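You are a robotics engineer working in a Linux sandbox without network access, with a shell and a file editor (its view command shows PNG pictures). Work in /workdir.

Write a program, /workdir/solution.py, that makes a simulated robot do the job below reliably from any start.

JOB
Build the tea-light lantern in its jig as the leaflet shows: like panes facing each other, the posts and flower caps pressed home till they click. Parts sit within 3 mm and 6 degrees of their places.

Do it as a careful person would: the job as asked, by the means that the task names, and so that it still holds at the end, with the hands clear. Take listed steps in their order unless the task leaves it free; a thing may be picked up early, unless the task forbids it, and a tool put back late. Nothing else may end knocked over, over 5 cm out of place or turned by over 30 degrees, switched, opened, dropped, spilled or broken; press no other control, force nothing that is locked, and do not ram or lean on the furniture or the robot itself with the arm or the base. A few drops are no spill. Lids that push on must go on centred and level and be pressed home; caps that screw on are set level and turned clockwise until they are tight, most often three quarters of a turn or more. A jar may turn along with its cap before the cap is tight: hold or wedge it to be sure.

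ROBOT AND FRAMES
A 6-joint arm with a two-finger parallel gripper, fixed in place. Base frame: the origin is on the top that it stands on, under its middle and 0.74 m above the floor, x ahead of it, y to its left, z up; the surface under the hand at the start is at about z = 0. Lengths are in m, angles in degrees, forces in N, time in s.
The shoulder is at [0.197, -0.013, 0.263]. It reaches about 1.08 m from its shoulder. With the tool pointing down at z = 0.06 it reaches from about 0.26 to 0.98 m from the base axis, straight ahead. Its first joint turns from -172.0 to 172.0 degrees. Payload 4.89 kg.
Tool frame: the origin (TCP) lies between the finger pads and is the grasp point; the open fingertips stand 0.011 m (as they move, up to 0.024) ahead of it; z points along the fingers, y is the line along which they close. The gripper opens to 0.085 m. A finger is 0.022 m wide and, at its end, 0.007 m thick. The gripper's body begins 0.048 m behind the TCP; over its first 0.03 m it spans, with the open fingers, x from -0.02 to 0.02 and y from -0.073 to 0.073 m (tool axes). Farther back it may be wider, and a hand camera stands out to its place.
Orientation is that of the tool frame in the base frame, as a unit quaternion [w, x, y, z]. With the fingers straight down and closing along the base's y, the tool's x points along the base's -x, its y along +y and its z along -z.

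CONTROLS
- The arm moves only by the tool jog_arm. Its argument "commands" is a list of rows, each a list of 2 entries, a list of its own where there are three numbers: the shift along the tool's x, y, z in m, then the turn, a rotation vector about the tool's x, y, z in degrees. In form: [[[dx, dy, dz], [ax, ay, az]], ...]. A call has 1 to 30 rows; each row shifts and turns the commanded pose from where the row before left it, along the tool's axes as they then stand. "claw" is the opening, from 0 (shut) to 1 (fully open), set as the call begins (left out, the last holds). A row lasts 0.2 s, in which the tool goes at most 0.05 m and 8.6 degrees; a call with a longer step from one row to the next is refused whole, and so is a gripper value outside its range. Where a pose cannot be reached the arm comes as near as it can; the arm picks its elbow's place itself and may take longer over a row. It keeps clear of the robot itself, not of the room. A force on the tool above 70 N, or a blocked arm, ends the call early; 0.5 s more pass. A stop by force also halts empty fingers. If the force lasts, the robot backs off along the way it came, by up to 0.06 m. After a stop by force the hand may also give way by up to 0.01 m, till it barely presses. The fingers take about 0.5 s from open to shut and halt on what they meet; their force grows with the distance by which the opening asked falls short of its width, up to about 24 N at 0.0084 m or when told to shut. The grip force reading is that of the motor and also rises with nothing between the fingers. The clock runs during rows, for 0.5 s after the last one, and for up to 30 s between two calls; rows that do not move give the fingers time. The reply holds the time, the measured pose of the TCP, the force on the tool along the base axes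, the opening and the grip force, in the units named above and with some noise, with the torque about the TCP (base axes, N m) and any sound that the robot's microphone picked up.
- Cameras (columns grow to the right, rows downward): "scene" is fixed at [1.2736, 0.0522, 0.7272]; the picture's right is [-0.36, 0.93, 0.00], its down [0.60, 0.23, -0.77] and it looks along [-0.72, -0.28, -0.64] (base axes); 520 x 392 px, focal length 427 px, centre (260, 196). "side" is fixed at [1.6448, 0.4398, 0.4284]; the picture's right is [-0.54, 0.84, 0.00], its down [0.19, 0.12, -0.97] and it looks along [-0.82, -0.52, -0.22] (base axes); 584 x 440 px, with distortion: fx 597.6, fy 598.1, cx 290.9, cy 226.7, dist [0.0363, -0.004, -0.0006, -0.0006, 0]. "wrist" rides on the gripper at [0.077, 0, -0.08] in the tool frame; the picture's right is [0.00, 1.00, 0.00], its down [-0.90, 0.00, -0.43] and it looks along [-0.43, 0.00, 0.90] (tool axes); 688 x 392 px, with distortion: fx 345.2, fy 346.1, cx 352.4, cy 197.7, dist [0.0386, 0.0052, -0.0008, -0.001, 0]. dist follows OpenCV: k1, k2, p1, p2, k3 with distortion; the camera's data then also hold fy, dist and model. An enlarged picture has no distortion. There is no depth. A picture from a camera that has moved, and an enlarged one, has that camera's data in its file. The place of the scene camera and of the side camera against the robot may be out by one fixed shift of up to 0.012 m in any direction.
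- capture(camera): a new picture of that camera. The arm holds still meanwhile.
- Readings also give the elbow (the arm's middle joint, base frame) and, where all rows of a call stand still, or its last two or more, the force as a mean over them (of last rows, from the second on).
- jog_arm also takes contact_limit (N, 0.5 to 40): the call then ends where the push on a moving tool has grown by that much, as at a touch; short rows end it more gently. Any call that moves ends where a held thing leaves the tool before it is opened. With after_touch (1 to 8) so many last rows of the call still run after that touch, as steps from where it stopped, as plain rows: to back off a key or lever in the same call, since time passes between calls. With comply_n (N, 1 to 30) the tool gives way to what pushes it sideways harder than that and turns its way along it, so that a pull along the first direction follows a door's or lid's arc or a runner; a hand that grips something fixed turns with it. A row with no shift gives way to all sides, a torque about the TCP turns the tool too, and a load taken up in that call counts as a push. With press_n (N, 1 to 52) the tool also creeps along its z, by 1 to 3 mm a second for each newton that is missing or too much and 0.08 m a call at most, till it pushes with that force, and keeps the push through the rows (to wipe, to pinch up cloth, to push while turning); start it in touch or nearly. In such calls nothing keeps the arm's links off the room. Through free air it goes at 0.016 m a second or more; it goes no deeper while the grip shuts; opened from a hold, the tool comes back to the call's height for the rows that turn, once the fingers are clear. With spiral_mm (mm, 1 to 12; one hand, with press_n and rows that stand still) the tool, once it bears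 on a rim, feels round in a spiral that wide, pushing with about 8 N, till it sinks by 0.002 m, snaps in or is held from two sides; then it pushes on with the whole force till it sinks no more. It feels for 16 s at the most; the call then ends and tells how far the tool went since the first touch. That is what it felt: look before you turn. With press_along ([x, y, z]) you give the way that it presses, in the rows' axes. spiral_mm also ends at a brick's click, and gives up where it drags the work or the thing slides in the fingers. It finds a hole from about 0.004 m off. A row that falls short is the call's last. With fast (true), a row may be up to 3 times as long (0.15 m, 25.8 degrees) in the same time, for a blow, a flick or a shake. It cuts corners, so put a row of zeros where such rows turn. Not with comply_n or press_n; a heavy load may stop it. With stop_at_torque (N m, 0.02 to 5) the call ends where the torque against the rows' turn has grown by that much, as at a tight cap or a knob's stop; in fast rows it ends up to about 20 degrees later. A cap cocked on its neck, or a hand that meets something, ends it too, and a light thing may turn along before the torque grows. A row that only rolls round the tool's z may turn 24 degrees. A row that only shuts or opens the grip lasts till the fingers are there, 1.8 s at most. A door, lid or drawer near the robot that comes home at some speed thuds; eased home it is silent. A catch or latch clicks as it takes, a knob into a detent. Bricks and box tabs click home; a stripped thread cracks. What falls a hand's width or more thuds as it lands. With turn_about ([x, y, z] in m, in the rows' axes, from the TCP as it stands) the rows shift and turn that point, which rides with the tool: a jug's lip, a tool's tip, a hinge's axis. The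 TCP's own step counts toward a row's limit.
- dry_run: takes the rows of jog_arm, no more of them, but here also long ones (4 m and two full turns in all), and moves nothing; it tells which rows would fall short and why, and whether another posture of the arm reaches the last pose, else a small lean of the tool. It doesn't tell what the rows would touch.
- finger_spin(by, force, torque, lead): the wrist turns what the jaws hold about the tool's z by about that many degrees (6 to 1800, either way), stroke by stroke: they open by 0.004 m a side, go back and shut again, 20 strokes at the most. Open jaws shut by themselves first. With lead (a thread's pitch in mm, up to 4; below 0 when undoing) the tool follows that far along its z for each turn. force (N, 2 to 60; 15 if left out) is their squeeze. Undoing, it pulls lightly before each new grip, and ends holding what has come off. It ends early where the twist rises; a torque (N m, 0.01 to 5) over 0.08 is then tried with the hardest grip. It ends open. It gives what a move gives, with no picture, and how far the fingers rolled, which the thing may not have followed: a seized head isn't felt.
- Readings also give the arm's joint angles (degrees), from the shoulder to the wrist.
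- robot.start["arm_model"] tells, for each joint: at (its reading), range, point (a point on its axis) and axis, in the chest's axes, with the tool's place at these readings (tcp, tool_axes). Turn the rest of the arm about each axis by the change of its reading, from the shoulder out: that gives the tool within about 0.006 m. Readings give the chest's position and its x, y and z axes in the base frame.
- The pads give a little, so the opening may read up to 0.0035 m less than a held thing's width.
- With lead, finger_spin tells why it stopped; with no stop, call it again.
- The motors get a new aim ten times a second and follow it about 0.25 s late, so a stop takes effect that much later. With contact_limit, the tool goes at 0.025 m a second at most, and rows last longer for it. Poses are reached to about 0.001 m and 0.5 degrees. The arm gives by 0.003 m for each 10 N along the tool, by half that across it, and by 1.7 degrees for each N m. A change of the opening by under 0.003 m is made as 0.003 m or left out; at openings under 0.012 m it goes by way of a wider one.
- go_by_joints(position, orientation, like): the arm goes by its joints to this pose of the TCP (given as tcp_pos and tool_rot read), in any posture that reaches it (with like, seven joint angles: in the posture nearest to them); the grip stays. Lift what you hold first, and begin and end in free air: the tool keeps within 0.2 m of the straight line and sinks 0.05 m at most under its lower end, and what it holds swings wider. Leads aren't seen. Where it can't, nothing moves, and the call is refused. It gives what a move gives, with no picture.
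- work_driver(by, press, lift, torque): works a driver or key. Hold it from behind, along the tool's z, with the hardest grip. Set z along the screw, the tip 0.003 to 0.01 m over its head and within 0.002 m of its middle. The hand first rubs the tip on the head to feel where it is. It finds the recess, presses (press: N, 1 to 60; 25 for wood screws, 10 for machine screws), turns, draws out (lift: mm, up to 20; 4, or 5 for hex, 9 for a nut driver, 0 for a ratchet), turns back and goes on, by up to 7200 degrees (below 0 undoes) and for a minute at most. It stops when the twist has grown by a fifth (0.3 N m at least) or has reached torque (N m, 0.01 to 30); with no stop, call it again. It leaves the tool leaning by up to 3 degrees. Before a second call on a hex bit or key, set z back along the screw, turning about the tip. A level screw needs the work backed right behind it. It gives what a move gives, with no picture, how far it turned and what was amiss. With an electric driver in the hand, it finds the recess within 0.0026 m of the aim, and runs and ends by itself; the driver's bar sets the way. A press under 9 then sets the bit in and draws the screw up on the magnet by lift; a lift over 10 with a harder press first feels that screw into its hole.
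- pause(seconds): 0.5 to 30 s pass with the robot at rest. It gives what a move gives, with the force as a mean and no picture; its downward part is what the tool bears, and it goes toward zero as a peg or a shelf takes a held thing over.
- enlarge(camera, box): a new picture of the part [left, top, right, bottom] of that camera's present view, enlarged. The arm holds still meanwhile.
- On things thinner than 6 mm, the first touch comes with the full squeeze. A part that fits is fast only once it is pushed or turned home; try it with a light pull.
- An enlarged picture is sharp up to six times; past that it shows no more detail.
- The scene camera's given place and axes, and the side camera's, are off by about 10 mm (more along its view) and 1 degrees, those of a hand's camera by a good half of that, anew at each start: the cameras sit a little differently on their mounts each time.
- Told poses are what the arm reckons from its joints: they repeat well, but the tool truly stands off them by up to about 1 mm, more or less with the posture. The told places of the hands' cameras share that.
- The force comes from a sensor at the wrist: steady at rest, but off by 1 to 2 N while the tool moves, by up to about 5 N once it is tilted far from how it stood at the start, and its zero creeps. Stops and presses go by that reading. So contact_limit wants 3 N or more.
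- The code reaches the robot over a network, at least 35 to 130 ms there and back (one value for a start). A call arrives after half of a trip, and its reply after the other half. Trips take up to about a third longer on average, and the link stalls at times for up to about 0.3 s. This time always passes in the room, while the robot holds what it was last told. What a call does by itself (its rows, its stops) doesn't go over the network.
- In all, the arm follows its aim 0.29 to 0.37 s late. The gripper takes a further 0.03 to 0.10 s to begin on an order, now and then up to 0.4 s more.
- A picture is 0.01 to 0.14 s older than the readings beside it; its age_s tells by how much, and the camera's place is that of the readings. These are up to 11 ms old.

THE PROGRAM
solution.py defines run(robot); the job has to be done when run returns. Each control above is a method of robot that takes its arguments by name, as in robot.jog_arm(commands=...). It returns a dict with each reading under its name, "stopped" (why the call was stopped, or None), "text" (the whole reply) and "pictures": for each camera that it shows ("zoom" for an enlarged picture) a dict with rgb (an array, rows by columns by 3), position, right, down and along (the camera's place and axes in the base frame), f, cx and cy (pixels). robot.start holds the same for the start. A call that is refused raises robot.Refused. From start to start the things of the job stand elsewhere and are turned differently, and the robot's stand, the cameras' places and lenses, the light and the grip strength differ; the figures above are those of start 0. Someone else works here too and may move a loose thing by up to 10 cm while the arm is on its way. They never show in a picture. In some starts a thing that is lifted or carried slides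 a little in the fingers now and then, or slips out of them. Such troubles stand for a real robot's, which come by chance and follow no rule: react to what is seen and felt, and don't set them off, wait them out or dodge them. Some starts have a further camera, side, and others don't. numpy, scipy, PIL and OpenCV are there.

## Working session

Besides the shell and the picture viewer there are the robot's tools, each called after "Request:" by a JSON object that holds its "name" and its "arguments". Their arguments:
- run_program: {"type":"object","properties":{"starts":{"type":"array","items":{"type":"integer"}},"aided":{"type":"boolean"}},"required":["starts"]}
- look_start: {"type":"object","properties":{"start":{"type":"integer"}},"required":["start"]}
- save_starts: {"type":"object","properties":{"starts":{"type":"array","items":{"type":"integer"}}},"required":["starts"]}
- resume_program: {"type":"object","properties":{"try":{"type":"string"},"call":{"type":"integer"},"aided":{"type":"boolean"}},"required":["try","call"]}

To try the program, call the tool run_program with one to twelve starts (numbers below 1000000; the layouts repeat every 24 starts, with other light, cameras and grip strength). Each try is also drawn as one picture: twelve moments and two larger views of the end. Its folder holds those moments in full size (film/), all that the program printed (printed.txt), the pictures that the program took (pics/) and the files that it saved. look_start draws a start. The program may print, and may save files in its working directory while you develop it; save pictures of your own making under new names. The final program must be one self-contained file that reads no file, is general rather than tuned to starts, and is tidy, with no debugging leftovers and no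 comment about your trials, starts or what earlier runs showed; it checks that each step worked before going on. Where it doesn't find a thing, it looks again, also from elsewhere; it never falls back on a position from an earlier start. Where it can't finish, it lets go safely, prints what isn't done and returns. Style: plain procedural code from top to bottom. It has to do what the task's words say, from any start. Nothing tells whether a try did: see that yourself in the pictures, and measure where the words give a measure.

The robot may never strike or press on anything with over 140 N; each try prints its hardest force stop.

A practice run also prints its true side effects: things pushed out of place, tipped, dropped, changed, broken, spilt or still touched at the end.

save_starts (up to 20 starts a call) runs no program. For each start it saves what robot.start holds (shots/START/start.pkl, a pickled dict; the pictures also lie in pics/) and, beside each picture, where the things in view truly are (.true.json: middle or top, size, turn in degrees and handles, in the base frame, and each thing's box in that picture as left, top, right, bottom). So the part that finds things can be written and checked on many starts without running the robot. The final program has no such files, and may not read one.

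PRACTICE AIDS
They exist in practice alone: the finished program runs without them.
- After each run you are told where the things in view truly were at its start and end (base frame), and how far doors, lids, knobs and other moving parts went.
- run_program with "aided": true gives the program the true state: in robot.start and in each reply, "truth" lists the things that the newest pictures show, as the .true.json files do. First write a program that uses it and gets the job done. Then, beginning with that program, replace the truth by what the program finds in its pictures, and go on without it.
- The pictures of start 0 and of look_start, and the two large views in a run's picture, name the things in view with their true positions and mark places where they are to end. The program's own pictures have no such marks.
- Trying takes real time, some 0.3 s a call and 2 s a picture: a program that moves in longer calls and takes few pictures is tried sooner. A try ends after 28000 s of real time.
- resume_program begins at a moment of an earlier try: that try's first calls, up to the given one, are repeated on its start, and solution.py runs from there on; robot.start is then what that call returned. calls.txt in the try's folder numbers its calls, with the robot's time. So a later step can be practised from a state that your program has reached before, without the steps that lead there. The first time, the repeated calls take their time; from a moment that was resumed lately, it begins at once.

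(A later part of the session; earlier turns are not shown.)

```bash
cd /workdir && cat src/10_base.py src/20_edges.py src/25_search.py
```

```text
"""Build the tea-light lantern: cup, tea light, posts, panes, roof frame and flower caps.

Things are found by their colours, measured by their edges with the wrist camera, measured again
in the hand, set in by feel, and looked at once more. Lengths are in m, angles in degrees.
"""
import cv2
import numpy as np
from scipy.ndimage import gaussian_filter1d
from scipy.optimize import least_squares
from scipy.spatial.transform import Rotation

UP = np.array([0.0, 0.0, 1.0])

# The arm: first joint's axis, shoulder height, link lengths and wrist offsets.
AXIS, SHOULDER_Z = np.array([0.06, 0.0, 0.0]), 0.263
UPPER_ARM, FOREARM, SIDE_OFFSET, WRIST_LINK, TOOL_LENGTH = 0.425, 0.392, 0.134, 0.100, 0.242
FULL_OPENING = 0.0852

# Its base plate and its mast as boxes: a point, half length, half width, bottom and top.
BODY = [((0, -0.035, 0), (0.152, 0.185, 0, 0.098)), ((-0.1, -0.18, 0), (0.036, 0.036, 0, 1.5))]

# The wrist camera's nominal place, and its right, down and along axes, in the tool frame.
LENS_AT = np.array([0.077, 0.0, -0.079])
LENS_AXES = Rotation.from_matrix(np.array([[0, 1, 0], [-0.9028, 0, -0.43], [-0.43, 0, 0.9028]]).T).as_matrix()

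now = {}      # the robot, its readings, its aim, its load, and the trail of the part that is on its way
known = {}    # the poses of the things that have been found
seen_in = {}  # the wrist picture in which each of them was last found
waiting = {}  # for each kind of part, the places in its stand that are still filled
built = []    # the parts that are set in


class Trouble(Exception):
    """A step has not worked."""


# ---------------------------------------------------------------- poses (4 x 4 matrices)

def pose(position=(0, 0, 0), turn=(0, 0, 0)):
    """The pose at a position with a rotation vector; of several rows, as many poses."""
    T = np.zeros(np.broadcast(position, turn).shape[:-1] + (4, 4))
    T[..., :3, :3], T[..., :3, 3], T[..., 3, 3] = Rotation.from_rotvec(turn, degrees=True).as_matrix(), position, 1
    return T


def spin(yaw):
    return pose(turn=yaw * UP)


def shifted(T, shift):
    moved = T.copy()
    moved[:3, 3] += shift
    return moved


def raised(T, height):
    return shifted(T, height * UP)


def inverse(T):
    return np.linalg.inv(T)


def carry(T, points):
    return np.asarray(points, float) @ T[..., :3, :3].swapaxes(-1, -2) + (T[:3, 3] if T.ndim == 2 else T[:, None, :3, 3])


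def turn_of(T):
    return Rotation.from_matrix(T[:3, :3]).as_rotvec(degrees=True)


def gap(A, B):
    return np.linalg.norm(A[:3, 3] - B[:3, 3])


def angle_between(A, B):
    return np.linalg.norm(turn_of(inverse(A) @ B))


def wrap(angle):
    return (angle + 180) % 360 - 180


def hand(position, heading, tilt=0.0):
    """Fingers down, the camera facing the heading, then the fingertips swung that way by tilt, which lowers the camera."""
    return pose(position, heading * UP) @ pose(turn=(0, 180 - tilt, 0))


def grid(*axes):
    return np.stack(np.meshgrid(*axes, indexing="ij"), -1).reshape(-1, len(axes)).astype(float)


def copies(points, places):
    return (np.reshape(places, (-1, 1, 3)) + points).reshape(-1, 3)


# ---------------------------------------------------------------- moving the tool

def read(reply):
    w, x, y, z = reply["tool_rot"]
    now["at"] = pose(reply["tcp_pos"], Rotation.from_quat([x, y, z, w]).as_rotvec(degrees=True))
    now["width"] = reply["gripper_width"]
    now["clicked"] = now.get("clicked") or any(word in str(reply.get("heard")) for word in ("snap", "click"))
    return reply


def line(A, B, step=0.045):
    turn = turn_of(inverse(A) @ B)
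    count = int(max(1, np.ceil(gap(A, B) / step), np.ceil(np.linalg.norm(turn) / 8.3)))
    return [shifted(A @ pose(turn=turn * k), (B - A)[:3, 3] * k) for k in np.arange(1, count + 1) / count]


def rows_through(poses):
    changes = [inverse(A) @ B for A, B in zip([now["aim"]] + poses, poses)]
    return [[T[:3, 3].tolist(), turn_of(T).tolist()] for T in changes]


def move(*poses, step=0.045, rest=0, opening=None, **options):
    """Take the tool through these poses, then stand still for some rows. Tells if it was stopped."""
    ends = (now["aim"], *poses)
    rows = rows_through([T for A, B in zip(ends, poses) for T in line(A, B, step)]) + [[[0, 0, 0], [0, 0, 0]]] * rest
    if opening is not None:
        options["claw"] = min(1.0, opening / FULL_OPENING)
    for first in range(0, len(rows), 30):
        stopped = read(now["robot"].jog_arm(commands=rows[first:first + 30], **options))["stopped"]
        if stopped:
            break
    on_aim = not stopped and gap(ends[-1], now["at"]) < 0.0008 and angle_between(ends[-1], now["at"]) < 0.5
    now["aim"] = ends[-1] if on_aim else now["at"]
    if now["load"]:
        now["trail"][1:] = [now["at"][:3, 3]]
        if "left the tool" in str(stopped) or now["width"] < 0.001:
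            now["load"] = None
            raise Trouble("it slipped out of the fingers")
    return bool(stopped)


def fingertip(opening):
    """How far the fingertips stand ahead of the TCP at an opening."""
    return np.interp(opening, [0, 0.02, 0.032, 0.047, 0.06, 0.072, 0.085],
                     [0.0238, 0.0237, 0.023, 0.0215, 0.019, 0.016, 0.011])


# ---------------------------------------------------------------- pictures

def view_of(picture, tool=None):
    """A picture with its camera's told pose; for the wrist camera, with the tool's pose too."""
    view = dict(picture, told=pose(picture["position"]))
    view["told"][:3, :3] = Rotation.from_matrix(np.c_[picture["right"], picture["down"], picture["along"]]).as_matrix()
    if tool is not None:
        view["tool"] = pose(tool[:3, 3])
        view["tool"][:3, :3] = view["told"][:3, :3] @ LENS_AXES.T
    return view


def lens(view, mount=None):
    """The pose of a view's camera; mount is how the wrist camera sits off its nominal place."""
    if "tool" not in view:
        return view["told"]
    T = pose(LENS_AT)
    T[:3, :3] = LENS_AXES
    return view["tool"] @ T @ (now["mount"] if mount is None else mount)


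def project(view, points, camera=None):
    d = carry(inverse(lens(view) if camera is None else camera), points)
    depth = np.maximum(d[..., 2], 1e-3)
    x, y = d[..., 0] / depth, d[..., 1] / depth
    if "dist" in view:
        k1, k2, p1, p2, k3 = view["dist"]
        r = np.minimum(x * x + y * y, 4.0)
        g = 1 + r * (k1 + r * (k2 + r * k3))
        x, y = x * g + 2 * p1 * x * y + p2 * (r + 2 * x * x), y * g + p1 * (r + 2 * y * y) + 2 * p2 * x * y
    return np.stack([view["f"] * x + view["cx"] - 0.5, view.get("fy", view["f"]) * y + view["cy"] - 0.5], -1)


def in_picture(view, pixels):
    return np.all((pixels > 3) & (pixels < np.array(view["rgb"].shape[1::-1]) - 4), -1)


def snap(around=None, margin=0.008):
    """A wrist picture, enlarged round these points if any are given."""
    robot = now["robot"]
    if around is not None:
        frame = dict(now["frame"], tool=now["at"])
        pixels = project(frame, around)
        pad = margin * frame["f"] / np.linalg.norm(np.mean(around, 0) - lens(frame)[:3, 3])
        size = np.array(frame["rgb"].shape[1::-1], float)
        low, high = pixels.min(0) - pad, pixels.max(0) + pad
        half = size * np.clip(((high - low) / size).max(), 1 / 6, 1) / 2
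        if half[0] < 0.45 * size[0]:
            middle = np.clip((low + high) / 2, half + 0.01, size - half - 0.01)
            reply = robot.enlarge(camera="wrist", box=[*(middle - half).tolist(), *(middle + half).tolist()])
            return view_of(reply["pictures"]["zoom"], now["at"])
    now["frame"] = robot.capture(camera="wrist")["pictures"]["wrist"]
    return view_of(now["frame"], now["at"])


# ---------------------------------------------------------------- measuring things by their edges
# A row of an edge model is a point on an edge, the edge's direction, the way out across it, two
# directions that must face the camera (or zeros), and the colour that falls off on the way out.

BRIGHT, WARM, YELLOW, ANY = np.array([[0.4, 0.4, 0.2], [1.0, -0.6, -0.4], [0.4, 0.6, -0.7], [0, 0, 0]])
PINK, ORANGE, BLUE = np.array([[1.0, -1.0, 0.0], [0.8, -0.5, -0.6], [-0.6, -0.3, 0.9]])
ALWAYS, SIDE_SEEN, SIDE_HIDDEN = 0, 1, -1


def edge(start, end, out, colour, count=8, facing=(0, 0, 0), also_facing=(0, 0, 0)):
    start, end = np.array([start, end], float)
    along = (end - start) / np.linalg.norm(end - start)
    points = start + np.outer((np.arange(count) + 0.5) / count, end - start)
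    return np.c_[points, np.tile(np.r_[along, out, facing, also_facing, colour], (count, 1))]


def oblong(middle, half_x, half_y, colour, count=8, when=ALWAYS, part=0.8):
    rows = []
    for out in np.array([[1, 0, 0], [0, 1, 0], [-1, 0, 0], [0, -1, 0]]):
        centre = middle + out * [half_x, half_y, 0]
        reach = np.cross(UP, out) * [half_x, half_y, 0] * part
        rows.append(edge(centre - reach, centre + reach, out, colour, count, when * out))
    return np.vstack(rows)


def box_outline(middle, halves, colour):
    """The edges of a box where a face that is seen meets one that is hidden."""
    rows, faces = [], np.vstack([np.eye(3), -np.eye(3)])
    for seen in faces:
        for hidden in faces:
            centre, reach = middle + (seen + hidden) * halves, 0.85 * np.cross(seen, hidden) * halves
            if np.linalg.norm(reach) > 0.01:
                rows.append(edge(centre - reach, centre + reach, hidden, colour, 12, seen, -hidden))
    return np.vstack(rows)


def circle(middle, radius, colour, count=32, when=ALWAYS):
    angle = (np.arange(count) + 0.5) * 2 * np.pi / count
    out = np.c_[np.cos(angle), np.sin(angle), 0 * angle]
    return np.c_[middle + radius * out, np.cross(UP, out), out, when * out, 0 * out, np.tile(colour, (count, 1))]


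def placed(T, model):
    turned = (model[:, 3:15].reshape(-1, 3) @ T[:3, :3].T).reshape(-1, 12)
    return np.c_[carry(T, model[:, :3]), turned, model[:, 15:]]


def all_round(model, turn=90):
    both = np.vstack([model, placed(np.diag([1.0, -1, 1, 1]), model)])
    return np.vstack([placed(spin(yaw), both) for yaw in range(0, 360, turn)])


def shown(view, camera, model):
    """The rows of a model that face the camera: their pixels, the way out across them, and the pixels per m."""
    points = model[:, :3]
    sight = camera[:3, 3] - points
    pixels = project(view, points, camera)
    along, out = (project(view, points + 1e-4 * model[:, k:k + 3], camera) - pixels for k in (3, 6))
    across = along[:, ::-1] * [1, -1] / (np.linalg.norm(along, axis=1, keepdims=True) + 1e-12)
    across *= np.where(np.sum(across * out, 1, keepdims=True) < 0, -1, 1)
    facing = np.minimum(np.sum(model[:, 9:12] * sight, 1), np.sum(model[:, 12:15] * sight, 1)) >= 0
    rows = np.flatnonzero(facing & in_picture(view, pixels))
    return rows, pixels[rows], across[rows], view["f"] / np.median(np.abs(sight @ camera[:3, 2]))


def contrast(fall, colours):
    """How strongly falls of red, green and blue (last axis) show edges of these colours."""
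    return np.where(colours.any(-1), np.sum(fall * colours, -1), 0.6 * np.linalg.norm(fall, axis=-1))


def find_edges(view, camera, model, reach):
    """Where a model's edges show within reach of their places: the rows found, their pixels and
    normals, the pixels per m, and how many rows ought to show."""
    rows, pixels, across, scale = shown(view, camera, model)
    if not len(rows):
        return rows, pixels, across, scale, 0
    width = np.clip(reach * scale, 2.0, 60.0)
    steps = np.arange(-width - 2, width + 2.01, 0.5)
    image, each, along = view["rgb"].astype(np.float32), np.arange(len(rows)), across[:, ::-1] * [1, -1]
    profile = np.mean([cv2.remap(image, np.float32((pixels + k * along)[:, None] + steps[:, None] * across[:, None]),
                                 None, cv2.INTER_LINEAR, borderMode=cv2.BORDER_REPLICATE) for k in range(-2, 3)], 0)
    slope = contrast(-2 * gaussian_filter1d(profile, 2.0, axis=1, order=1), model[rows, None, 15:])
    best = (slope * (1 - 0.4 * (steps / width) ** 2))[:, 4:-4].argmax(1) + 4
    for _ in range(2):
        before, peak, after = (slope[each, best + k] for k in (-1, 0, 1))
        best = np.clip(best + (after > peak) - (before > peak), 1, len(steps) - 2)
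    before, peak, after = (slope[each, best + k] for k in (-1, 0, 1))
    offset = steps[best] + 0.25 * (before - after) / np.minimum(before - 2 * peak + after, -1e-6)
    clear = (peak > 1.5) & (peak >= before) & (peak >= after)
    return rows[clear], (pixels + offset[:, None] * across)[clear], across[clear], scale, len(rows)


def change(values):
    """The pose of three shifts in mm and three turns."""
    return pose(values[..., :3] / 1000, values[..., 3:6])


def scan(view, model, T, tries, grain):
    """Of these changes of a pose, which lie about a grain apart, how well each shows the edges."""
    rows, _, across, scale = shown(view, lens(view), placed(T, model))
    pixels = project(view, carry(T @ change(tries), model[rows, :3]))
    image = cv2.GaussianBlur(view["rgb"].astype(np.float32), (0, 0), max(0.7, 0.3 * grain * scale))
    last = np.array(image.shape[1::-1]) - 1
    inside, outside = (np.clip(np.rint(pixels + side * max(1, 0.5 * grain * scale) * across), 0, last).astype(int) for side in (-1, 1))
    fall = image[inside[..., 1], inside[..., 0]] - image[outside[..., 1], outside[..., 0]]
    return np.tanh(np.maximum(contrast(fall, model[rows, 15:]), 0) / 15).sum(1) / max(1, len(rows))


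def rough_fits(views, model, T, spans):
    """For each view, the change of a pose within these spans at which the edges show best, and its grain.
    The views have to agree unless the mount is in doubt too."""
    levers = [np.linalg.norm(np.delete(model[:, :3], axis, 1), axis=1).max() for axis in range(3)]
    for grain in np.arange(0.001, 0.01, 0.0005):
        steps = np.r_[[1000 * grain] * 3, np.degrees(grain / np.array(levers))]
        if np.prod(2 * (spans[:6] // steps) + 1) < 6000:
            break
    tries = grid(*(step * np.arange(-(span // step), span // step + 1) for span, step in zip(spans, steps)))
    evidence = np.array([scan(view, model, T, tries, grain) for view in views])
    if len(spans) == 6:
        evidence[:] = evidence.mean(0)
    return tries[np.argmax(evidence - 0.015 * np.sum((tries / np.maximum(spans[:6], 1e-6)) ** 2, 1), 1)], grain


def fit(views, model, T, spans):
    """Lay an edge model on the views. spans are how far its pose may be off along (mm) and about its
    own axes; six more of them fit the wrist camera's mount too. Gives the pose, the share of the
    edges that lie where it puts them, and the mount."""
    spans = np.array(spans, float)
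    starts, grain = rough_fits(views, model, T, spans)
    values, free = np.r_[np.mean(starts, 0), np.zeros(6)], np.flatnonzero(spans)

    def varied(trial):
        values[free] = trial
        return T @ change(values[:6]), now["mount"] @ change(values[6:])

    def misses(trial):
        moved, mount = varied(trial)
        parts = [np.sum((project(view, carry(moved, model[rows, :3]), lens(view, mount)) - pixels) * across, 1) / scale * 1000
                 for view, (rows, pixels, across, scale, _) in zip(views, found)]
        return np.concatenate(parts + [np.repeat(0.1 * trial / spans[free], 50)])

    guesses, mount = [T @ change(start) for start in starts], now["mount"]
    for reach in np.geomspace(1.3 * grain, 0.0007, 3):
        found = [find_edges(view, lens(view, mount), placed(guess, model), reach) for view, guess in zip(views, guesses)]
        if sum(len(rows) for rows, *_ in found) < 8:
            return T, 0.0, now["mount"]
        result = least_squares(misses, values[free], loss="cauchy", f_scale=200 * reach, xtol=1e-3, ftol=1e-4)
        moved, mount = varied(result.x)
        guesses = [moved] * len(views)
    limit = np.concatenate([np.full(len(rows), max(0.25 * min(2, len(views)), 600 / scale)) for rows, _, _, scale, _ in found])
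    return moved, np.sum(np.abs(result.fun[:len(limit)]) < limit) / sum(count for *_, count in found), mount


def measure(model, T, spans):
    """Take a close picture and lay a model on it. Gives its pose, the share of its edges that show, and the view."""
    view = snap(carry(T, model[:, :3]), 0.003 + max(spans[:3]) / 1000)
    return *fit([view], model, T, spans)[:2], view


# ---------------------------------------------------------------- finding things by their colours
# A colour is the mean and spread of log red/green, log blue/green and log brightness, each taken
# against the table's own. A look is a list of patches: the colours that some points may (or may not) show.

COLOURS = {"table": ((0.00, 0.00, 0.00), (0.10, 0.08, 0.35)), "dark": ((0.57, -0.22, -0.50), (0.10, 0.08, 0.28)),
           "wood": ((0.44, -0.29, 0.15), (0.07, 0.09, 0.25)), "post": ((0.58, -0.39, -0.15), (0.07, 0.09, 0.35)),
           "brass": ((0.56, -1.00, -0.35), (0.11, 0.28, 0.55)), "pink": ((0.66, 0.09, 0.27), (0.13, 0.07, 0.30)),
           "orange": ((0.82, -0.70, -0.05), (0.12, 0.20, 0.35)), "blue": ((-0.10, 0.45, -0.25), (0.16, 0.17, 0.40)),
           "white": ((0.31, 0.00, 0.35), (0.06, 0.06, 0.25)), "red": ((1.20, 0.10, -0.20), (0.30, 0.14, 0.45)),
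           "gleam": ((0.30, -0.46, 0.36), (0.05, 0.16, 0.20)), "robot": ((0.26, 0.01, -0.80), (0.06, 0.06, 0.40))}


def colour_maps(view):
    """For each colour, how surely each pixel shows it. The panes' colours are spread, as they show edge-on."""
    if "maps" not in view:
        red, green, blue = np.moveaxis(np.log(cv2.GaussianBlur(view["rgb"].astype(np.float32), (0, 0), 0.6) + 10), 2, 0)
        shade = np.stack([red - green, blue - green, (red + green + blue) / 3], -1)
        table = (shade[..., 0] < -0.12) & (np.abs(shade[..., 1]) < 0.18)
        if table.mean() > 0.02:
            now["table"] = np.median(shade[table], 0)
        shade -= now.get("table", (-0.3, 0.0, 4.9))
        odds = {name: (1 + np.sum(((shade - mean) / spread) ** 2, -1) / 6) ** -4.5
                for name, (mean, spread) in COLOURS.items()}
        total = sum(odds.values()) + 0.003
        view["maps"] = {name: cv2.dilate(np.float32(odds[name] / total), np.ones((5, 5) if name in ("orange", "blue") else (1, 1)))
                        for name in odds}
    return view["maps"]


def likeness(view, look, poses):
    """How well a thing at each of these poses would match the view, from 0 to 1."""
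    maps, camera = colour_maps(view), lens(view)
    score = np.ones(len(poses))
    for colours, points in look:
        alive = np.flatnonzero(score > 0.02)
        chance = np.minimum(1, sum(maps[name] for name in colours.split() if name != "not"))
        chance = np.pad(1 - chance if colours.startswith("not") else chance, 1, constant_values=0.2)
        pixels = np.rint(project(view, carry(poses[alive], points), camera))
        columns, rows = np.clip(pixels + 1, 0, np.array(chance.shape[::-1]) - 1).astype(int).T
        score[alive] *= chance[rows, columns].mean(0)
    return np.where(score > 0.02, score, 0) ** (1 / len(look))


def visible(view, look, T):
    """The share of a look that is in the picture and not behind the robot."""
    pixels = project(view, carry(T, np.vstack([points for _, points in look])))
    columns, rows = np.rint(pixels[in_picture(view, pixels)]).astype(int).T
    return np.sum(colour_maps(view)["robot"][rows, columns] < 0.5) / len(pixels)


def search(view, look, period, near, radius, taken, step=0.008):
    """The best match of a look on the table, within a radius of a point and away from the poses
    that are taken: its pose and its likeness."""
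    def scores(look, places):
        return likeness(view, look, pose(places * [1, 1, 0], places * UP))

    across = np.arange(-radius, radius + step / 2, step)
    spots = grid(across, across, [0])
    spots = spots[np.linalg.norm(spots, axis=1) <= radius] + [*near[:2], 0]
    for T in taken:
        spots = spots[np.linalg.norm(spots - T[:3, 3], axis=1) > 0.1]
    spots = spots[scores([(look[0][0], look[0][1][:1])], spots) > 0.3]
    if not len(spots):
        return np.eye(4), 0.0
    places = copies(grid([0], [0], np.arange(0, period or 1, 10)), spots)
    rough = scores([(colours, points[::1 + len(points) // 12]) for colours, points in look], places)
    places = places[np.argsort(-rough)[:100]]
    for keep, shrink in ((12, 2), (4, 4), (2, 8), (1, 16)):
        places = places[np.argsort(-scores(look, places))[:keep]]
        moves = grid([-1, 0, 1], [-1, 0, 1], [-1, 0, 1] if period else [0]) * [step, step, 10] / shrink
        places = copies(np.vstack([moves, 2 * moves]), places)
    fine = scores(look, places)
    x, y, yaw = places[fine >= fine.max() - 0.002].mean(0)
    return pose((x, y, 0), yaw * UP), fine.max()


def likeness_in_all(views, look, poses):
    return np.prod([0.1 + 0.9 * likeness(view, look, poses) for view in views], 0) ** (1 / len(views))


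def search_in_space(views, look, attitudes, near, vacant):
    """The best few poses of a look in several views: at vacant places round a point, and leaning away
    from one of these attitudes by up to 60 degrees."""
    def scores(poses):
        upright = np.max(poses[:, 2, :3] @ attitudes[:, 2, :3].T, 1) > 0.5
        return likeness_in_all(views, look, poses) * upright * vacant(poses[:, :3, 3])

    colours, points = look[0]
    across, dice, count = np.arange(-0.18, 0.18, 0.005), np.random.default_rng(0), 15000
    spots = grid(near[0] + across, near[1] + across, np.arange(0.002, 0.16, 0.005))
    weights = likeness_in_all(views, [(colours, np.zeros((1, 3)))], pose(spots)) ** 6 / (spots[:, 2] + 0.02)
    spots = dice.choice(spots, 3 * count, p=weights / weights.sum())
    poses = (pose(spots[np.argsort(~vacant(spots))[:count]], dice.normal(0, 8, (count, 3)))
             @ pose(turn=dice.uniform(0, 360, (count, 1)) * UP) @ dice.choice(attitudes, count) @ pose(-dice.choice(points, count)))
    poses = poses[np.argsort(-scores(poses))[:80]]
    for spread in np.geomspace(0.4, 0.02, 20):
        moves = dice.normal(size=(30, 6)) * ([1000 * np.abs(points).max()] * 3 + [40] * 3) * np.linspace(0, spread, 30)[:, None]
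        tries = poses[:, None] @ change(moves)
        poses = tries[np.arange(len(poses)), scores(tries.reshape(-1, 4, 4)).reshape(len(poses), -1).argmax(1)]
    best = []
    for T in poses[np.argsort(-scores(poses))]:
        if all(gap(T, other) > 0.01 for other in best):
            best.append(T)
    return best[:6]


def ring(radius, z, count=16):
    return circle(z * UP, radius, ANY, count)[:, :3]


def disc(radius, z):
    return np.vstack([z * UP, ring(radius / 2, z, 7), ring(radius, z)])


def outline(half_x, half_y, z):
    return oblong(z * UP, half_x, half_y, ANY, 11, part=1.0)[:, :3]
```

```bash
cd /workdir && cat src/30_models.py src/40_plan.py
```

```text
# ---------------------------------------------------------------- the parts
# A part's frame lies in the middle of its underside, a post's at its shoulder. The frames of the
# foot, the stands and the leaflet lie on the table, the leaflet's under its lower edge.

FOOT_TOP, PITCH, POST_HEIGHT, PEG_TIP = 0.027, 0.048, 0.098, 0.107
CORNERS = PITCH * np.array([[1, 1, 0], [-1, 1, 0], [-1, -1, 0], [1, -1, 0]])
SHEET, FACE = pose(turn=(63.2, 0, 0)), pose((0, 0, 0.048), (90, 0, 0))

RING_EDGES = np.vstack([circle(0.0312 * UP, 0.0229, -YELLOW), circle(0.0312 * UP, 0.0271, YELLOW)])
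SOCKET_EDGES = oblong(FOOT_TOP * UP, 0.0061, 0.0061, -BRIGHT, 5)
CUP_EDGES = np.vstack([circle(0.011 * UP, 0.0225, YELLOW, 48), circle(0.011 * UP, 0.0207, -BRIGHT, 32)])
CUP_BOTTOM_EDGES = np.vstack([circle(0 * UP, 0.02105, BRIGHT, 40), circle(0.0013 * UP, 0.0219, YELLOW, 40)])
LIGHT_EDGES = circle(0.016 * UP, 0.0183, PINK, 48)
LIGHT_BOTTOM_EDGES = circle(0.0005 * UP, 0.0187, ANY, 48)
CAP_EDGES = circle(0.0065 * UP, 0.01255, (0, -0.5, 1), 40)
RIB_EDGES = all_round(np.vstack([edge((0.009, 0.0045, POST_HEIGHT), (0.009, 0.0085, POST_HEIGHT), (1, 0, 0), ANY, 3, UP),
                                 edge((0.004, 0.0045, POST_HEIGHT), (0.004, 0.0085, POST_HEIGHT), (-1, 0, 0), BRIGHT, 4, UP)]))
POST_EDGES = np.vstack([RIB_EDGES, all_round(np.vstack([
    edge((0.009, 0.009, 0.003), (0.009, 0.009, 0.09), (0, 1, 0), ANY, 8, (1, 0, 0)),
    edge((0.009, 0.0022, 0.003), (0.009, 0.0022, 0.088), (0, -1, 0), BRIGHT, 6, (1, 0, 0)),
    edge((0.009, 0.0022, 0.094), (0.009, 0.004, POST_HEIGHT), (0, -1, 0), BRIGHT, 4, (1, 0, 0)),
    edge((0.009, 0.0066, 0), (0.009, 0.0082, 0), -UP, ANY, 8, (1, 0, 0))]))])
TENON_EDGES = all_round(np.vstack([edge((0.006, 0.006, -0.011), (0.006, 0.006, -0.002), (0, 1, 0), ANY, 5, (1, 0, 0)),
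                                   edge((0.006, 0, -0.012), (0.006, 0.005, -0.012), -UP, ANY, 5, (1, 0, 0))]))
TIP_EDGES = all_round(np.vstack([edge((0.0045, 0, 0), (0.0045, 0.0016, 0), -UP, BRIGHT, 4, (1, 0, 0)),
                                 edge((0.0058, 0, 0), (0.0058, 0.0016, 0), -UP, -BRIGHT, 3, (1, 0, 0)),
                                 edge((0.009, 0.003, 0), (0.009, 0.0082, 0), -UP, ANY, 8, (1, 0, 0)),
                                 edge((0.006, 0, -0.0111), (0.006, 0.0015, -0.0111), -UP, ANY, 3, (1, 0, 0)),
                                 edge((0.009, 0.009, 0.001), (0.009, 0.009, 0.008), (0, 1, 0), ANY, 6, (1, 0, 0)),
                                 edge((0.009, 0.0021, 0.002), (0.009, 0.0021, 0.008), (0, -1, 0), BRIGHT, 6, (1, 0, 0))]))
ROOF_EDGES = np.vstack([oblong(0.012 * UP, 0.066, 0.066, ANY, 10, SIDE_HIDDEN), oblong(0 * UP, 0.066, 0.066, ANY, 10, SIDE_SEEN),
                        oblong(0.012 * UP, 0.036, 0.036, ANY, 10, SIDE_SEEN), oblong(0 * UP, 0.036, 0.036, ANY, 10, SIDE_HIDDEN)]
                       + [circle(corner + 0.0195 * UP, 0.0128, BRIGHT, 20) for corner in CORNERS])

# size: half length, half width, bottom and top.  turn: after how many degrees it fits again.
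# width: between the pads.  sides: where along its y it may be held.  low: the fingertips' height on it.
# inset: how far up the pads its middle lies.  hover, lift: what clears it, and what clears its neighbours.
# entry: how high over its seat it begins to go in.  short: how far over its seat it may be let go.
# play: how far off its seat it may look at the end.  press: the height of its top, if it has to click.
# waiting, held, seated: how far it may be off in each state, along (mm) and about its own axes.
PARTS = {
    "cup": dict(edges=CUP_EDGES, size=(0.0225, 0.0225, 0, 0.011), turn=15, width=0.045, sides=[0], low=0.003, inset=0.005,
                hover=0.033, lift=0.04, entry=0.0042, short=0.003, play=0.0025, press=None,
                waiting=(8, 8, 0, 0, 0, 0), held=(2, 1, 6, 5, 15, 0), seated=(8, 8, 0, 0, 0, 0)),
    "tea light": dict(edges=LIGHT_EDGES, size=(0.019, 0.019, 0, 0.016), turn=15, width=0.038, sides=[0], low=0.005, inset=0.005,
                      hover=0.036, lift=0.04, entry=0.009, short=0.007, play=0.0028, press=None,
                      waiting=(8, 8, 0, 0, 0, 0), held=(2, 1, 6, 5, 15, 0), seated=(8, 8, 0, 0, 0, 0)),
    "post": dict(edges=POST_EDGES, size=(0.009, 0.009, -0.012, PEG_TIP), turn=90, width=0.018, sides=[0], low=0.061, inset=0.02,
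                 hover=0.071, lift=0.13, entry=0.012, short=0.004, play=0.002, press=PEG_TIP,
                 waiting=(6, 6, 0, 0, 0, 5), held=(0.5, 0.9, 45, 0.4, 7, 1), seated=(8, 8, 0, 0, 0, 0)),
    "pane": dict(size=(0.0425, 0.0015, 0, 0.096), turn=180, width=0.003, sides=[0], low=0.06, inset=0.02,
                 hover=0.061, lift=0.11, entry=PEG_TIP, short=0.012, play=0.002, press=None,
                 waiting=(6, 6, 0, 2.5, 0, 5), held=(0.5, 0.5, 40, 0.3, 0.5, 0.5), seated=(0, 8, 0, 0, 0, 1.5)),
    "roof frame": dict(edges=ROOF_EDGES, size=(0.066, 0.066, 0, 0.012), turn=90, width=0.03, sides=[-0.051, 0.051], low=0.002,
                       inset=0.005, hover=0.035, lift=0.04, entry=0.009, short=0.004, play=0.0018, press=None,
                       waiting=(6, 6, 0, 0, 0, 4), held=(2, 1, 6, 5, 3, 0.5), seated=(8, 8, 0, 0, 0, 0)),
    "cap": dict(edges=CAP_EDGES, size=(0.016, 0.016, 0, 0.006), turn=15, width=0.031, sides=[0], low=-0.005, inset=0.005,
                hover=0.036, lift=0.03, entry=0.005, short=0.008, play=0.002, press=0.006,
                waiting=(6, 6, 0, 0, 0, 0), held=(0.3, 0.5, 8, 15, 5, 0), seated=(8, 8, 0, 0, 0, 0))}

# The jig's plate, its fences and the foot in it, as boxes.
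JIG = [(0.093, 0.093, 0, 0.009), (0.081, 0.045, 0, 0.021), (0.045, 0.081, 0, 0.021), (0.067, 0.067, 0, FOOT_TOP)]

# The stands' half length, half width and height, and the places of the parts in them.
STANDS = {"post": (0.11, 0.03, 0.020), "pane": (0.115, 0.052, 0.026), "cap": (0.105, 0.03, 0.016)}
SLOTS = {"post": grid(0.055 * np.arange(-1.5, 2), [0], [0.020]), "pane": grid([-0.0575, 0.0575], [-0.0285, 0.0285], [0.006]),
         "cap": grid(0.052 * np.arange(-1.5, 2), [0], [0.023])}

# The jig is screwed to a table in a corner. From the jig, facing the leaflet: the wall behind, the
# wall to the right, and the strip at the back where odds and ends stand, as boxes.
SURROUNDINGS = [((0, 1.45, 0), (3, 1, -1, 3)), ((1.78, 0, 0), (1, 3, -1, 3)), ((0, 0.4, 0), (0.8, 0.07, 0, 0.2))]


def pane_edges(colour):
    """The edges of a pane seen end on: in its stand, in the fingers, and between the posts."""
    top = all_round(edge((0, 0.0015, 0.096), (0.04, 0.0015, 0.096), (0, 1, 0), colour, 7), 180)
    sides, whole_sides = (all_round(edge((0.0425, 0.0015, z), (0.0425, 0.0015, 0.094), (0, 1, 0), colour, count, (1, 0, 0)), 180)
                          for z, count in ((0.025, 8), (0.002, 12)))
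    *end, bottom = (edge((-0.0425, -0.0006, z), (-0.0425, 0.0006, z), (-1, 0, 0), shade, 10, (facing, 0, 0))
                    for z, shade, facing in ((0.096, ANY, -1), (0.096, colour, 1), (0, colour, -1)))
    held = np.vstack([top, whole_sides, *end, bottom])
    return dict(edges=np.vstack([top, sides, *end, placed(spin(180), np.vstack(end))]),
                held_edges=held[held[:, 0] < 0], seated_edges=top,
                outline=box_outline(0.048 * UP, (0.0425, 0.0015, 0.048), colour))


def step(kind, seat, **details):
    return dict(PARTS[kind], kind=kind, seat=seat, **details)


# The leaflet's steps, with each part's seat in the foot's frame.
STEPS = ([step("cup", pose(FOOT_TOP * UP)), step("tea light", pose((FOOT_TOP + 0.002) * UP))]
         + [step("post", pose(corner + FOOT_TOP * UP)) for corner in CORNERS]
         + [step("pane", spin(yaw) @ pose((0, PITCH, FOOT_TOP)), colour=name, **pane_edges(colour))
            for name, colour, yaws in (("orange", ORANGE, (0, 180)), ("blue", BLUE, (90, 270))) for yaw in yaws]
         + [step("roof frame", pose((FOOT_TOP + POST_HEIGHT) * UP))]
         + [step("cap", pose(corner + (FOOT_TOP + POST_HEIGHT + 0.016) * UP)) for corner in CORNERS])


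def middle_of(part):
    return np.mean(part["size"][2:]) * UP


def look_of(name):
    """The look of a thing or of its stand, and after how many degrees it looks the same again."""
    if name == "foot":
        return [("dark", np.vstack([disc(0.014, FOOT_TOP), outline(0.035, 0.035, FOOT_TOP)])),
                ("dark", outline(0.062, 0.062, FOOT_TOP)), ("wood", outline(0.087, 0.087, 0.009)),
                ("table", outline(0.106, 0.106, 0.004))], 90
    if name == "leaflet":
        return [("white", carry(SHEET, grid([0, -0.2, -0.1, 0.1, 0.2], [0.004, 0.01], [0]))),
                ("white", carry(SHEET, grid(np.linspace(-0.2, 0.2, 9), np.linspace(0.01, 0.29, 7), [0]))),
                ("white", carry(SHEET, grid([-0.204, 0.204], np.linspace(0.01, 0.29, 9), [0]))),
                ("table wood", grid(np.linspace(-0.2, 0.2, 11), [-0.012], [0])),
                ("table", grid([-0.225, 0.225], [0, 0.02], [0]))], 360
    if name == "cup":
        return [("brass gleam", disc(0.019, 0.008)), ("table wood", ring(0.029, 0.006))], 0
    if name == "tea light":
        return [("pink", disc(0.0155, 0.016)), ("table wood", ring(0.028, 0.010))], 0
    if name == "roof frame":
        return [("table", np.vstack([0.012 * UP, outline(0.027, 0.027, 0.008)])), ("dark", outline(0.04, 0.04, 0.012)),
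                ("dark", outline(0.063, 0.063, 0.012)), ("wood post", copies(disc(0.009, 0.021), CORNERS)),
                ("table", outline(0.075, 0.075, 0.006))], 90
    half_x, half_y, top = STANDS[name]
    colours, points = {"post": ("post dark", grid([-0.005, 0.005], [-0.005, 0.005], [0.035, 0.065, 0.09])),
                       "pane": ("orange blue", grid([-0.038, 0.038], [0], [0.03, 0.05, 0.07, 0.09])),
                       "cap": ("white red pink", disc(0.009, 0.006))}[name]
    overhang = colours if name == "pane" else ""
    return [("wood " + colours, np.vstack([top * UP, outline(half_x - 0.012, half_y - 0.012, top)])),
            (colours, copies(points, waiting[name])), ("wood " + overhang, outline(half_x - 0.004, half_y - 0.004, top)),
            ("table " + overhang, outline(half_x + 0.010, half_y + 0.010, top / 2))], 360


def lies_of(part):
    """The ways that a part may lie after a fall: its attitudes, its look, its edges and their spans,
    and the turns about its y that leave it looking much the same."""
    kind, upright, overturned, spans = part["kind"], [(0, 0, 0)], [(180, 0, 0)], (4, 4, 4, 12, 12, 0)
    if kind == "cup":
        return [(attitudes, [("brass gleam", disc(0.019, 0.005)), ("brass gleam", ring(0.02, z)),
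                             ("not brass gleam", ring(0.026, 0.002 + 0.6 * z))], edges, spans, [0])
                for attitudes, z, edges in ((upright, 0.011, CUP_EDGES), (overturned, 0, CUP_BOTTOM_EDGES))]
    if kind == "tea light":
        return [(attitudes, [(colours, disc(0.016, z)), ("not " + colours, ring(0.021, z))], edges, spans, [0])
                for attitudes, colours, z, edges in ((upright, "pink", 0.016, LIGHT_EDGES), (overturned, "white robot", 0, LIGHT_BOTTOM_EDGES))]
    if kind == "roof frame":
        return [(upright, look_of(kind)[0][1:4] + [("not dark", outline(0.027, 0.027, 0.008)), ("not dark", outline(0.073, 0.073, 0.006))],
                 ROOF_EDGES, (4, 4, 5, 5, 5, 4), [0])]
    if kind == "cap":
        return [(upright, [("white red pink", disc(0.0105, 0.0065)), ("red pink", disc(0.004, 0.0065)),
                           ("not white red pink", ring(0.0145, 0.004))], CAP_EDGES, (3, 3, 3, 20, 20, 0), [0]),
                (overturned, [("brass gleam", disc(0.01, 0.004)), ("brass gleam orange", ring(0.0135, 0.001)),
                                 ("not brass gleam orange", ring(0.018, 0.001))], circle(0 * UP, 0.0153, YELLOW, 40), (3, 3, 3, 20, 20, 0), [0])]
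    if kind == "post":
        along = grid([0], [0], np.linspace(0.003, 0.095, 8))
        dull, lit = ([(inside + " dark", grid([0], [0], np.linspace(-0.009, 0.103, 15))),
                      (inside, copies(grid([-0.0065, 0.0065], [-0.0065, 0.0065], [0]), along)),
                      (outside, copies(ring(0.017, 0, 4), along)), (outside, grid([0], [0], [-0.017, 0.112]))]
                     for inside, outside in (("post", "not post"), ("post wood", "not post wood dark")))
        return [(attitudes, look, np.vstack([POST_EDGES, TENON_EDGES]), (3, 3, 6, 4, 4, 30), turns) for attitudes, look, turns
                in ((upright, dull, [0, 0]), ([(0, 90, 0)], dull, [0, 180, 180]), ([(0, 90, 0)], lit, [0, 180, 180]))]
    colour = part["colour"]
    return [(upright + [(0, 90, 0), (90, 0, 0)], [(colour, carry(FACE, outline(0.039, 0.0445, 0))),
                                                  ("not " + colour, carry(FACE, outline(0.048, 0.0535, 0))),
                                                  ("not " + colour, carry(FACE, ring(0.023, 0)))],
             part["outline"], (5, 5, 5, 6, 6, 6), [0, 90, 90])]


def edges_of(name):
    """The edges of a loose thing or of its stand."""
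    if name not in STANDS:
        return PARTS[name]["edges"]
    half_x, half_y, top = STANDS[name]
    return np.vstack([oblong(top * UP, half_x, half_y, WARM, 12, SIDE_HIDDEN), oblong(0 * UP, half_x, half_y, WARM, 12, SIDE_SEEN)])


def lantern_edges():
    """The edges that show the foot's pose at the present stage."""
    kinds = [part["kind"] for part in built]
    if "roof frame" in kinds:
        return placed(built[kinds.index("roof frame")]["seat"], ROOF_EDGES)
    return np.vstack([RING_EDGES] + [placed(pose(corner + FOOT_TOP * UP), RIB_EDGES) if k < kinds.count("post")
                                     else placed(pose(corner), SOCKET_EDGES) for k, corner in enumerate(CORNERS)])


# ---------------------------------------------------------------- choosing poses and ways

def posture(T):
    """For a tool pose: the first and last joints, the stretch from shoulder to wrist, and the arm's links as balls."""
    wrist = T[:3, 3] - TOOL_LENGTH * T[:3, 2]
    x, y, _ = wrist - AXIS
    swing = np.arctan2(y, x) - np.arcsin(min(1.0, SIDE_OFFSET / np.hypot(x, y)))
    out, left = np.array([np.cos(swing), np.sin(swing), 0]), np.array([-np.sin(swing), np.cos(swing), 0])
    link = np.cross(T[:3, 2], left)
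    link /= np.linalg.norm(link)
    knuckle = wrist - WRIST_LINK * link
    ahead, above = (knuckle - AXIS) @ out, knuckle[2] - SHOULDER_Z
    stretch = np.hypot(ahead, above) * np.sign(ahead)
    roll = np.arctan2(np.cross(link, -T[:3, 0]) @ T[:3, 2], -link @ T[:3, 0])
    bend = np.arccos(np.clip((stretch ** 2 + UPPER_ARM ** 2 - FOREARM ** 2) / (2 * stretch * UPPER_ARM), -1, 1))
    rise = np.arctan2(above, ahead) + bend
    elbow = AXIS + SHOULDER_Z * UP + UPPER_ARM * (np.cos(rise) * out + np.sin(rise) * UP)
    links = np.vstack([wrist, knuckle, np.linspace(knuckle - SIDE_OFFSET * left, elbow, 9), elbow + 0.15 * left])
    return np.degrees(swing), np.degrees(roll), stretch, np.c_[links, [0.06] * 11 + [0.08]]


def hand_balls(opening, load=None):
    """Fingers, gripper, camera and any load (a part and its pose) as balls in the tool frame: x, y, z, radius."""
    finger = [(0.007, 0.0035, 0.004, 0.004), (0.007, 0.004, 0.012, 0.004), (0.005, 0.006, 0.021, 0.006),
              (0.005, 0.007, 0.032, 0.007), (0.004, 0.016, 0.052, 0.015)]
    balls = [(x * sx, (opening / 2 + y) * sy, fingertip(opening) - back, radius)
             for x, y, back, radius in finger for sx in (-1, 1) for sy in (-1, 1)]
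    balls += [(0, (0.04 + opening / 6) * sy, -0.06, 0.022) for sy in (-1, 1)]
    balls += [(0, 0, -back, 0.042) for back in (0.09, 0.13, 0.17)] + [(0.078, 0, -0.093, 0.03)]
    if load:
        half_x, half_y, bottom, top = load[0]["size"]
        corners = carry(load[1], grid(np.linspace(-half_x, half_x, 5), np.linspace(-half_y, half_y, 5), [bottom, top]))
        balls += np.c_[corners, np.zeros(len(corners))].tolist()
    return np.array(balls)


def parts_in_place():
    """The kinds and poses of the parts that are built in or waiting."""
    return ([(part["kind"], known["foot"] @ part["seat"]) for part in built]
            + [(kind, known[kind] @ pose(slot)) for kind in PARTS if kind in known for slot in waiting[kind]])


def obstacles(but=None):
    """What stands on the table as boxes (inverse poses, half sizes), leaving out a part at this pose."""
    boxes = [(np.eye(4), (3, 3, -1, 0))] + [(pose(middle), size) for middle, size in BODY]
    if "foot" in known and "leaflet" in known:
        table = max((known["foot"] @ spin(yaw) for yaw in range(0, 360, 90)), key=lambda T: (inverse(T) @ known["leaflet"])[1, 3])
        boxes += [(table @ pose(middle), size) for middle, size in SURROUNDINGS]
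    for name, T in known.items():
        if name == "foot":
            boxes += [(T, size) for size in JIG]
        elif name == "leaflet":
            boxes += [(T @ SHEET @ pose((0, 0.15, 0)), (0.225, 0.16, -0.02, 0.008)), (T @ pose((0, 0.14, 0)), (0.22, 0.06, 0, 0.14))]
        elif name in STANDS:
            boxes.append((T, (*STANDS[name][:2], 0, STANDS[name][2])))
    boxes += [(T, PARTS[kind]["size"]) for kind, T in parts_in_place() if but is None or gap(T, but) > 0.001]
    return (np.array([inverse(T @ pose((low + high) / 2 * UP)) for T, (_, _, low, high) in boxes]),
            np.array([(x, y, (high - low) / 2) for _, (x, y, low, high) in boxes]))


def distances(points, boxes):
    """How far each point (columns) lies outside each box (rows)."""
    frames, halves = boxes
    outside = np.abs(carry(frames, points)) - halves[:, None]
    return np.linalg.norm(np.maximum(outside, 0), axis=2) + np.minimum(outside.max(2), 0)


def room(T, balls, boxes):
    """The distance from each box to the hand and the arm at a tool pose."""
    balls = np.vstack([np.c_[carry(T, balls[:, :3]), balls[:, 3]], posture(T)[3]])
    return (distances(balls[:, :3], boxes) - balls[:, 3]).min(1)


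def strain(T):
    """What a tool pose costs for being near the arm's limits; infinite if it is out of reach."""
    swing, roll, stretch, _ = posture(T)
    ahead, across = (T[:3, 3] - AXIS) @ spin(swing)[:3, 0], T[:3, 2] @ spin(swing)[:3, 1]
    if not (0.17 < stretch < 0.808 and ahead > 0.16 and across > -0.8 and abs(roll) < 172 and abs(swing) < 125 and T[2, 2] < -0.4):
        return np.inf
    return max(0, stretch - 0.77, 0.22 - stretch) * 50 + max(0, abs(roll) - 150) / 40


def cost(T, balls, boxes):
    """What a tool pose costs for strain, for crowding, and for the wrist's turn from where it is now."""
    total = strain(T)
    if total < np.inf:
        distances = room(T, balls, boxes)
        total += np.inf if distances.min() < 0.0005 else 4 * np.sum(np.maximum(0, 1 - distances / 0.02) ** 2)
    return total + abs(posture(T)[1] - posture(now["aim"])[1]) / 400


def cost_from_above(T, balls, boxes):
    """The cost of a tool pose that is reached from above."""
    total = cost(raised(T, 0.002), balls, boxes)
    if total < np.inf and min(room(within_reach(raised(T, height)), balls, boxes).min() for height in (0.05, 0.15)) < 0.002:
        return np.inf
    return total


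def easiest(choices):
    """The choice (cost, ...) that costs least, without its cost."""
    best = min(choices, key=lambda choice: choice[0], default=[np.inf])
    if best[0] == np.inf:
        raise Trouble("the hand has no room or reach for it")
    return best[1:]


def within_reach(T):
    """The pose, drawn in or pushed out until the arm reaches it."""
    out = (T[:3, 3] - AXIS) * [1, 1, 0]
    for _ in range(20):
        stretch = posture(T)[2]
        if 0.17 < stretch < 0.808:
            break
        T = shifted(T, out / np.linalg.norm(out) * (0.01 if stretch < 0.5 else -0.01))
    return T


def arc(A, B, bulge):
    """A way round the base that keeps the last joint inside its range, and swings out by the bulge."""
    def terms(T):
        x, y, z = T[:3, 3] - AXIS
        heading = np.degrees(np.arctan2(-T[0, 1], T[1, 1]))
        swing, roll, _, _ = posture(T)
        rest = turn_of(inverse(hand((0, 0, 0), heading)) @ T)
        return np.array([np.arctan2(y, x), np.hypot(x, y), z, swing - roll + wrap(heading - swing + roll), *rest])

    def between(k):
        bearing, radius, z, heading, *rest = a + (b - a) * k
        radius += bulge * np.sin(np.pi * k)
        return hand(AXIS + [radius * np.cos(bearing), radius * np.sin(bearing), z], heading) @ pose(turn=rest)

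    a, b = terms(A), terms(B)
    length = np.linalg.norm((b - a)[:3] * [max(a[1], b[1]), 1, 1]) + 2 * bulge
    count = int(max(1, np.ceil(length / 0.04), np.ceil(np.linalg.norm((b - a)[3:]) / 8)))
    return [within_reach(between(k)) for k in np.arange(1, count + 1) / count]


def can_follow(way):
    """Ask the arm about a way on which the tool tilts so far that it might meet the robot itself."""
    if all(T[2, 2] < -0.75 for T in way):
        return True
    return "fall short" not in now["robot"].dry_run(commands=rows_through(way[::-1 - len(way) // 30][::-1]))["text"]


def way_to(goal, balls):
    """The lowest way to a pose that keeps well clear of everything, or else the least crowded one, if any.
    Longer ways pass above all the parts."""
    ends, boxes, crowded = (now["aim"], goal), obstacles(), []
    at_ends = [room(T, balls, boxes) for T in ends]
    far = np.hypot(*(goal - ends[0])[:2, 3]) > 0.12
    for height, bulge in grid(np.arange(0.17 if far else 0.05, 0.5, 0.04), [0, 0.08]):
        A, B = (within_reach(raised(T, max(0, height - (carry(T, balls[:, :3])[:, 2] - balls[:, 3]).min()))) for T in ends)
        way = line(ends[0], A) + arc(A, B, bulge) + line(B, goal)
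        way = [T for before, T in zip([ends[0]] + way, way) if not np.allclose(before, T, atol=1e-5)]
        free = np.array([room(T, balls, boxes) for T in way + [goal]])
        wish = [np.minimum(*(there + 0.2 * gap(T, end) for end, there in zip(ends, at_ends))) for T in way + [goal]]
        lack = (np.minimum(wish, 0.025) - free).max()
        if np.all(free > np.minimum(0.005, np.minimum(*at_ends)) - 0.003) and can_follow(way):
            if lack < 0.003:
                return way
            crowded.append((lack, way))
    return easiest(crowded)[0] if crowded else None


def easiest_goal(choices, balls):
    """Of the cheaper of these choices (cost, pose), the first to which there is a way, if any."""
    for price, T in sorted(choices, key=lambda choice: choice[0])[:12]:
        if price < np.inf and way_to(T, balls) is not None:
            return T
    return None


def travel(goal, opening=None):
    """Go to a pose through free air and come to rest there. If something is in the way, what was seen no longer holds."""
    way = way_to(goal, hand_balls(max(now["width"], opening or 0), now["load"]))
    if way is None:
        raise Trouble("the arm has no free way")
    if move(*way, rest=4, opening=opening) or gap(goal, now["at"]) > 0.012:
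        seen_in.clear()
        move(within_reach(raised(now["at"], 0.03)), step=0.01)
        raise Trouble("the arm did not get where it was sent")
```

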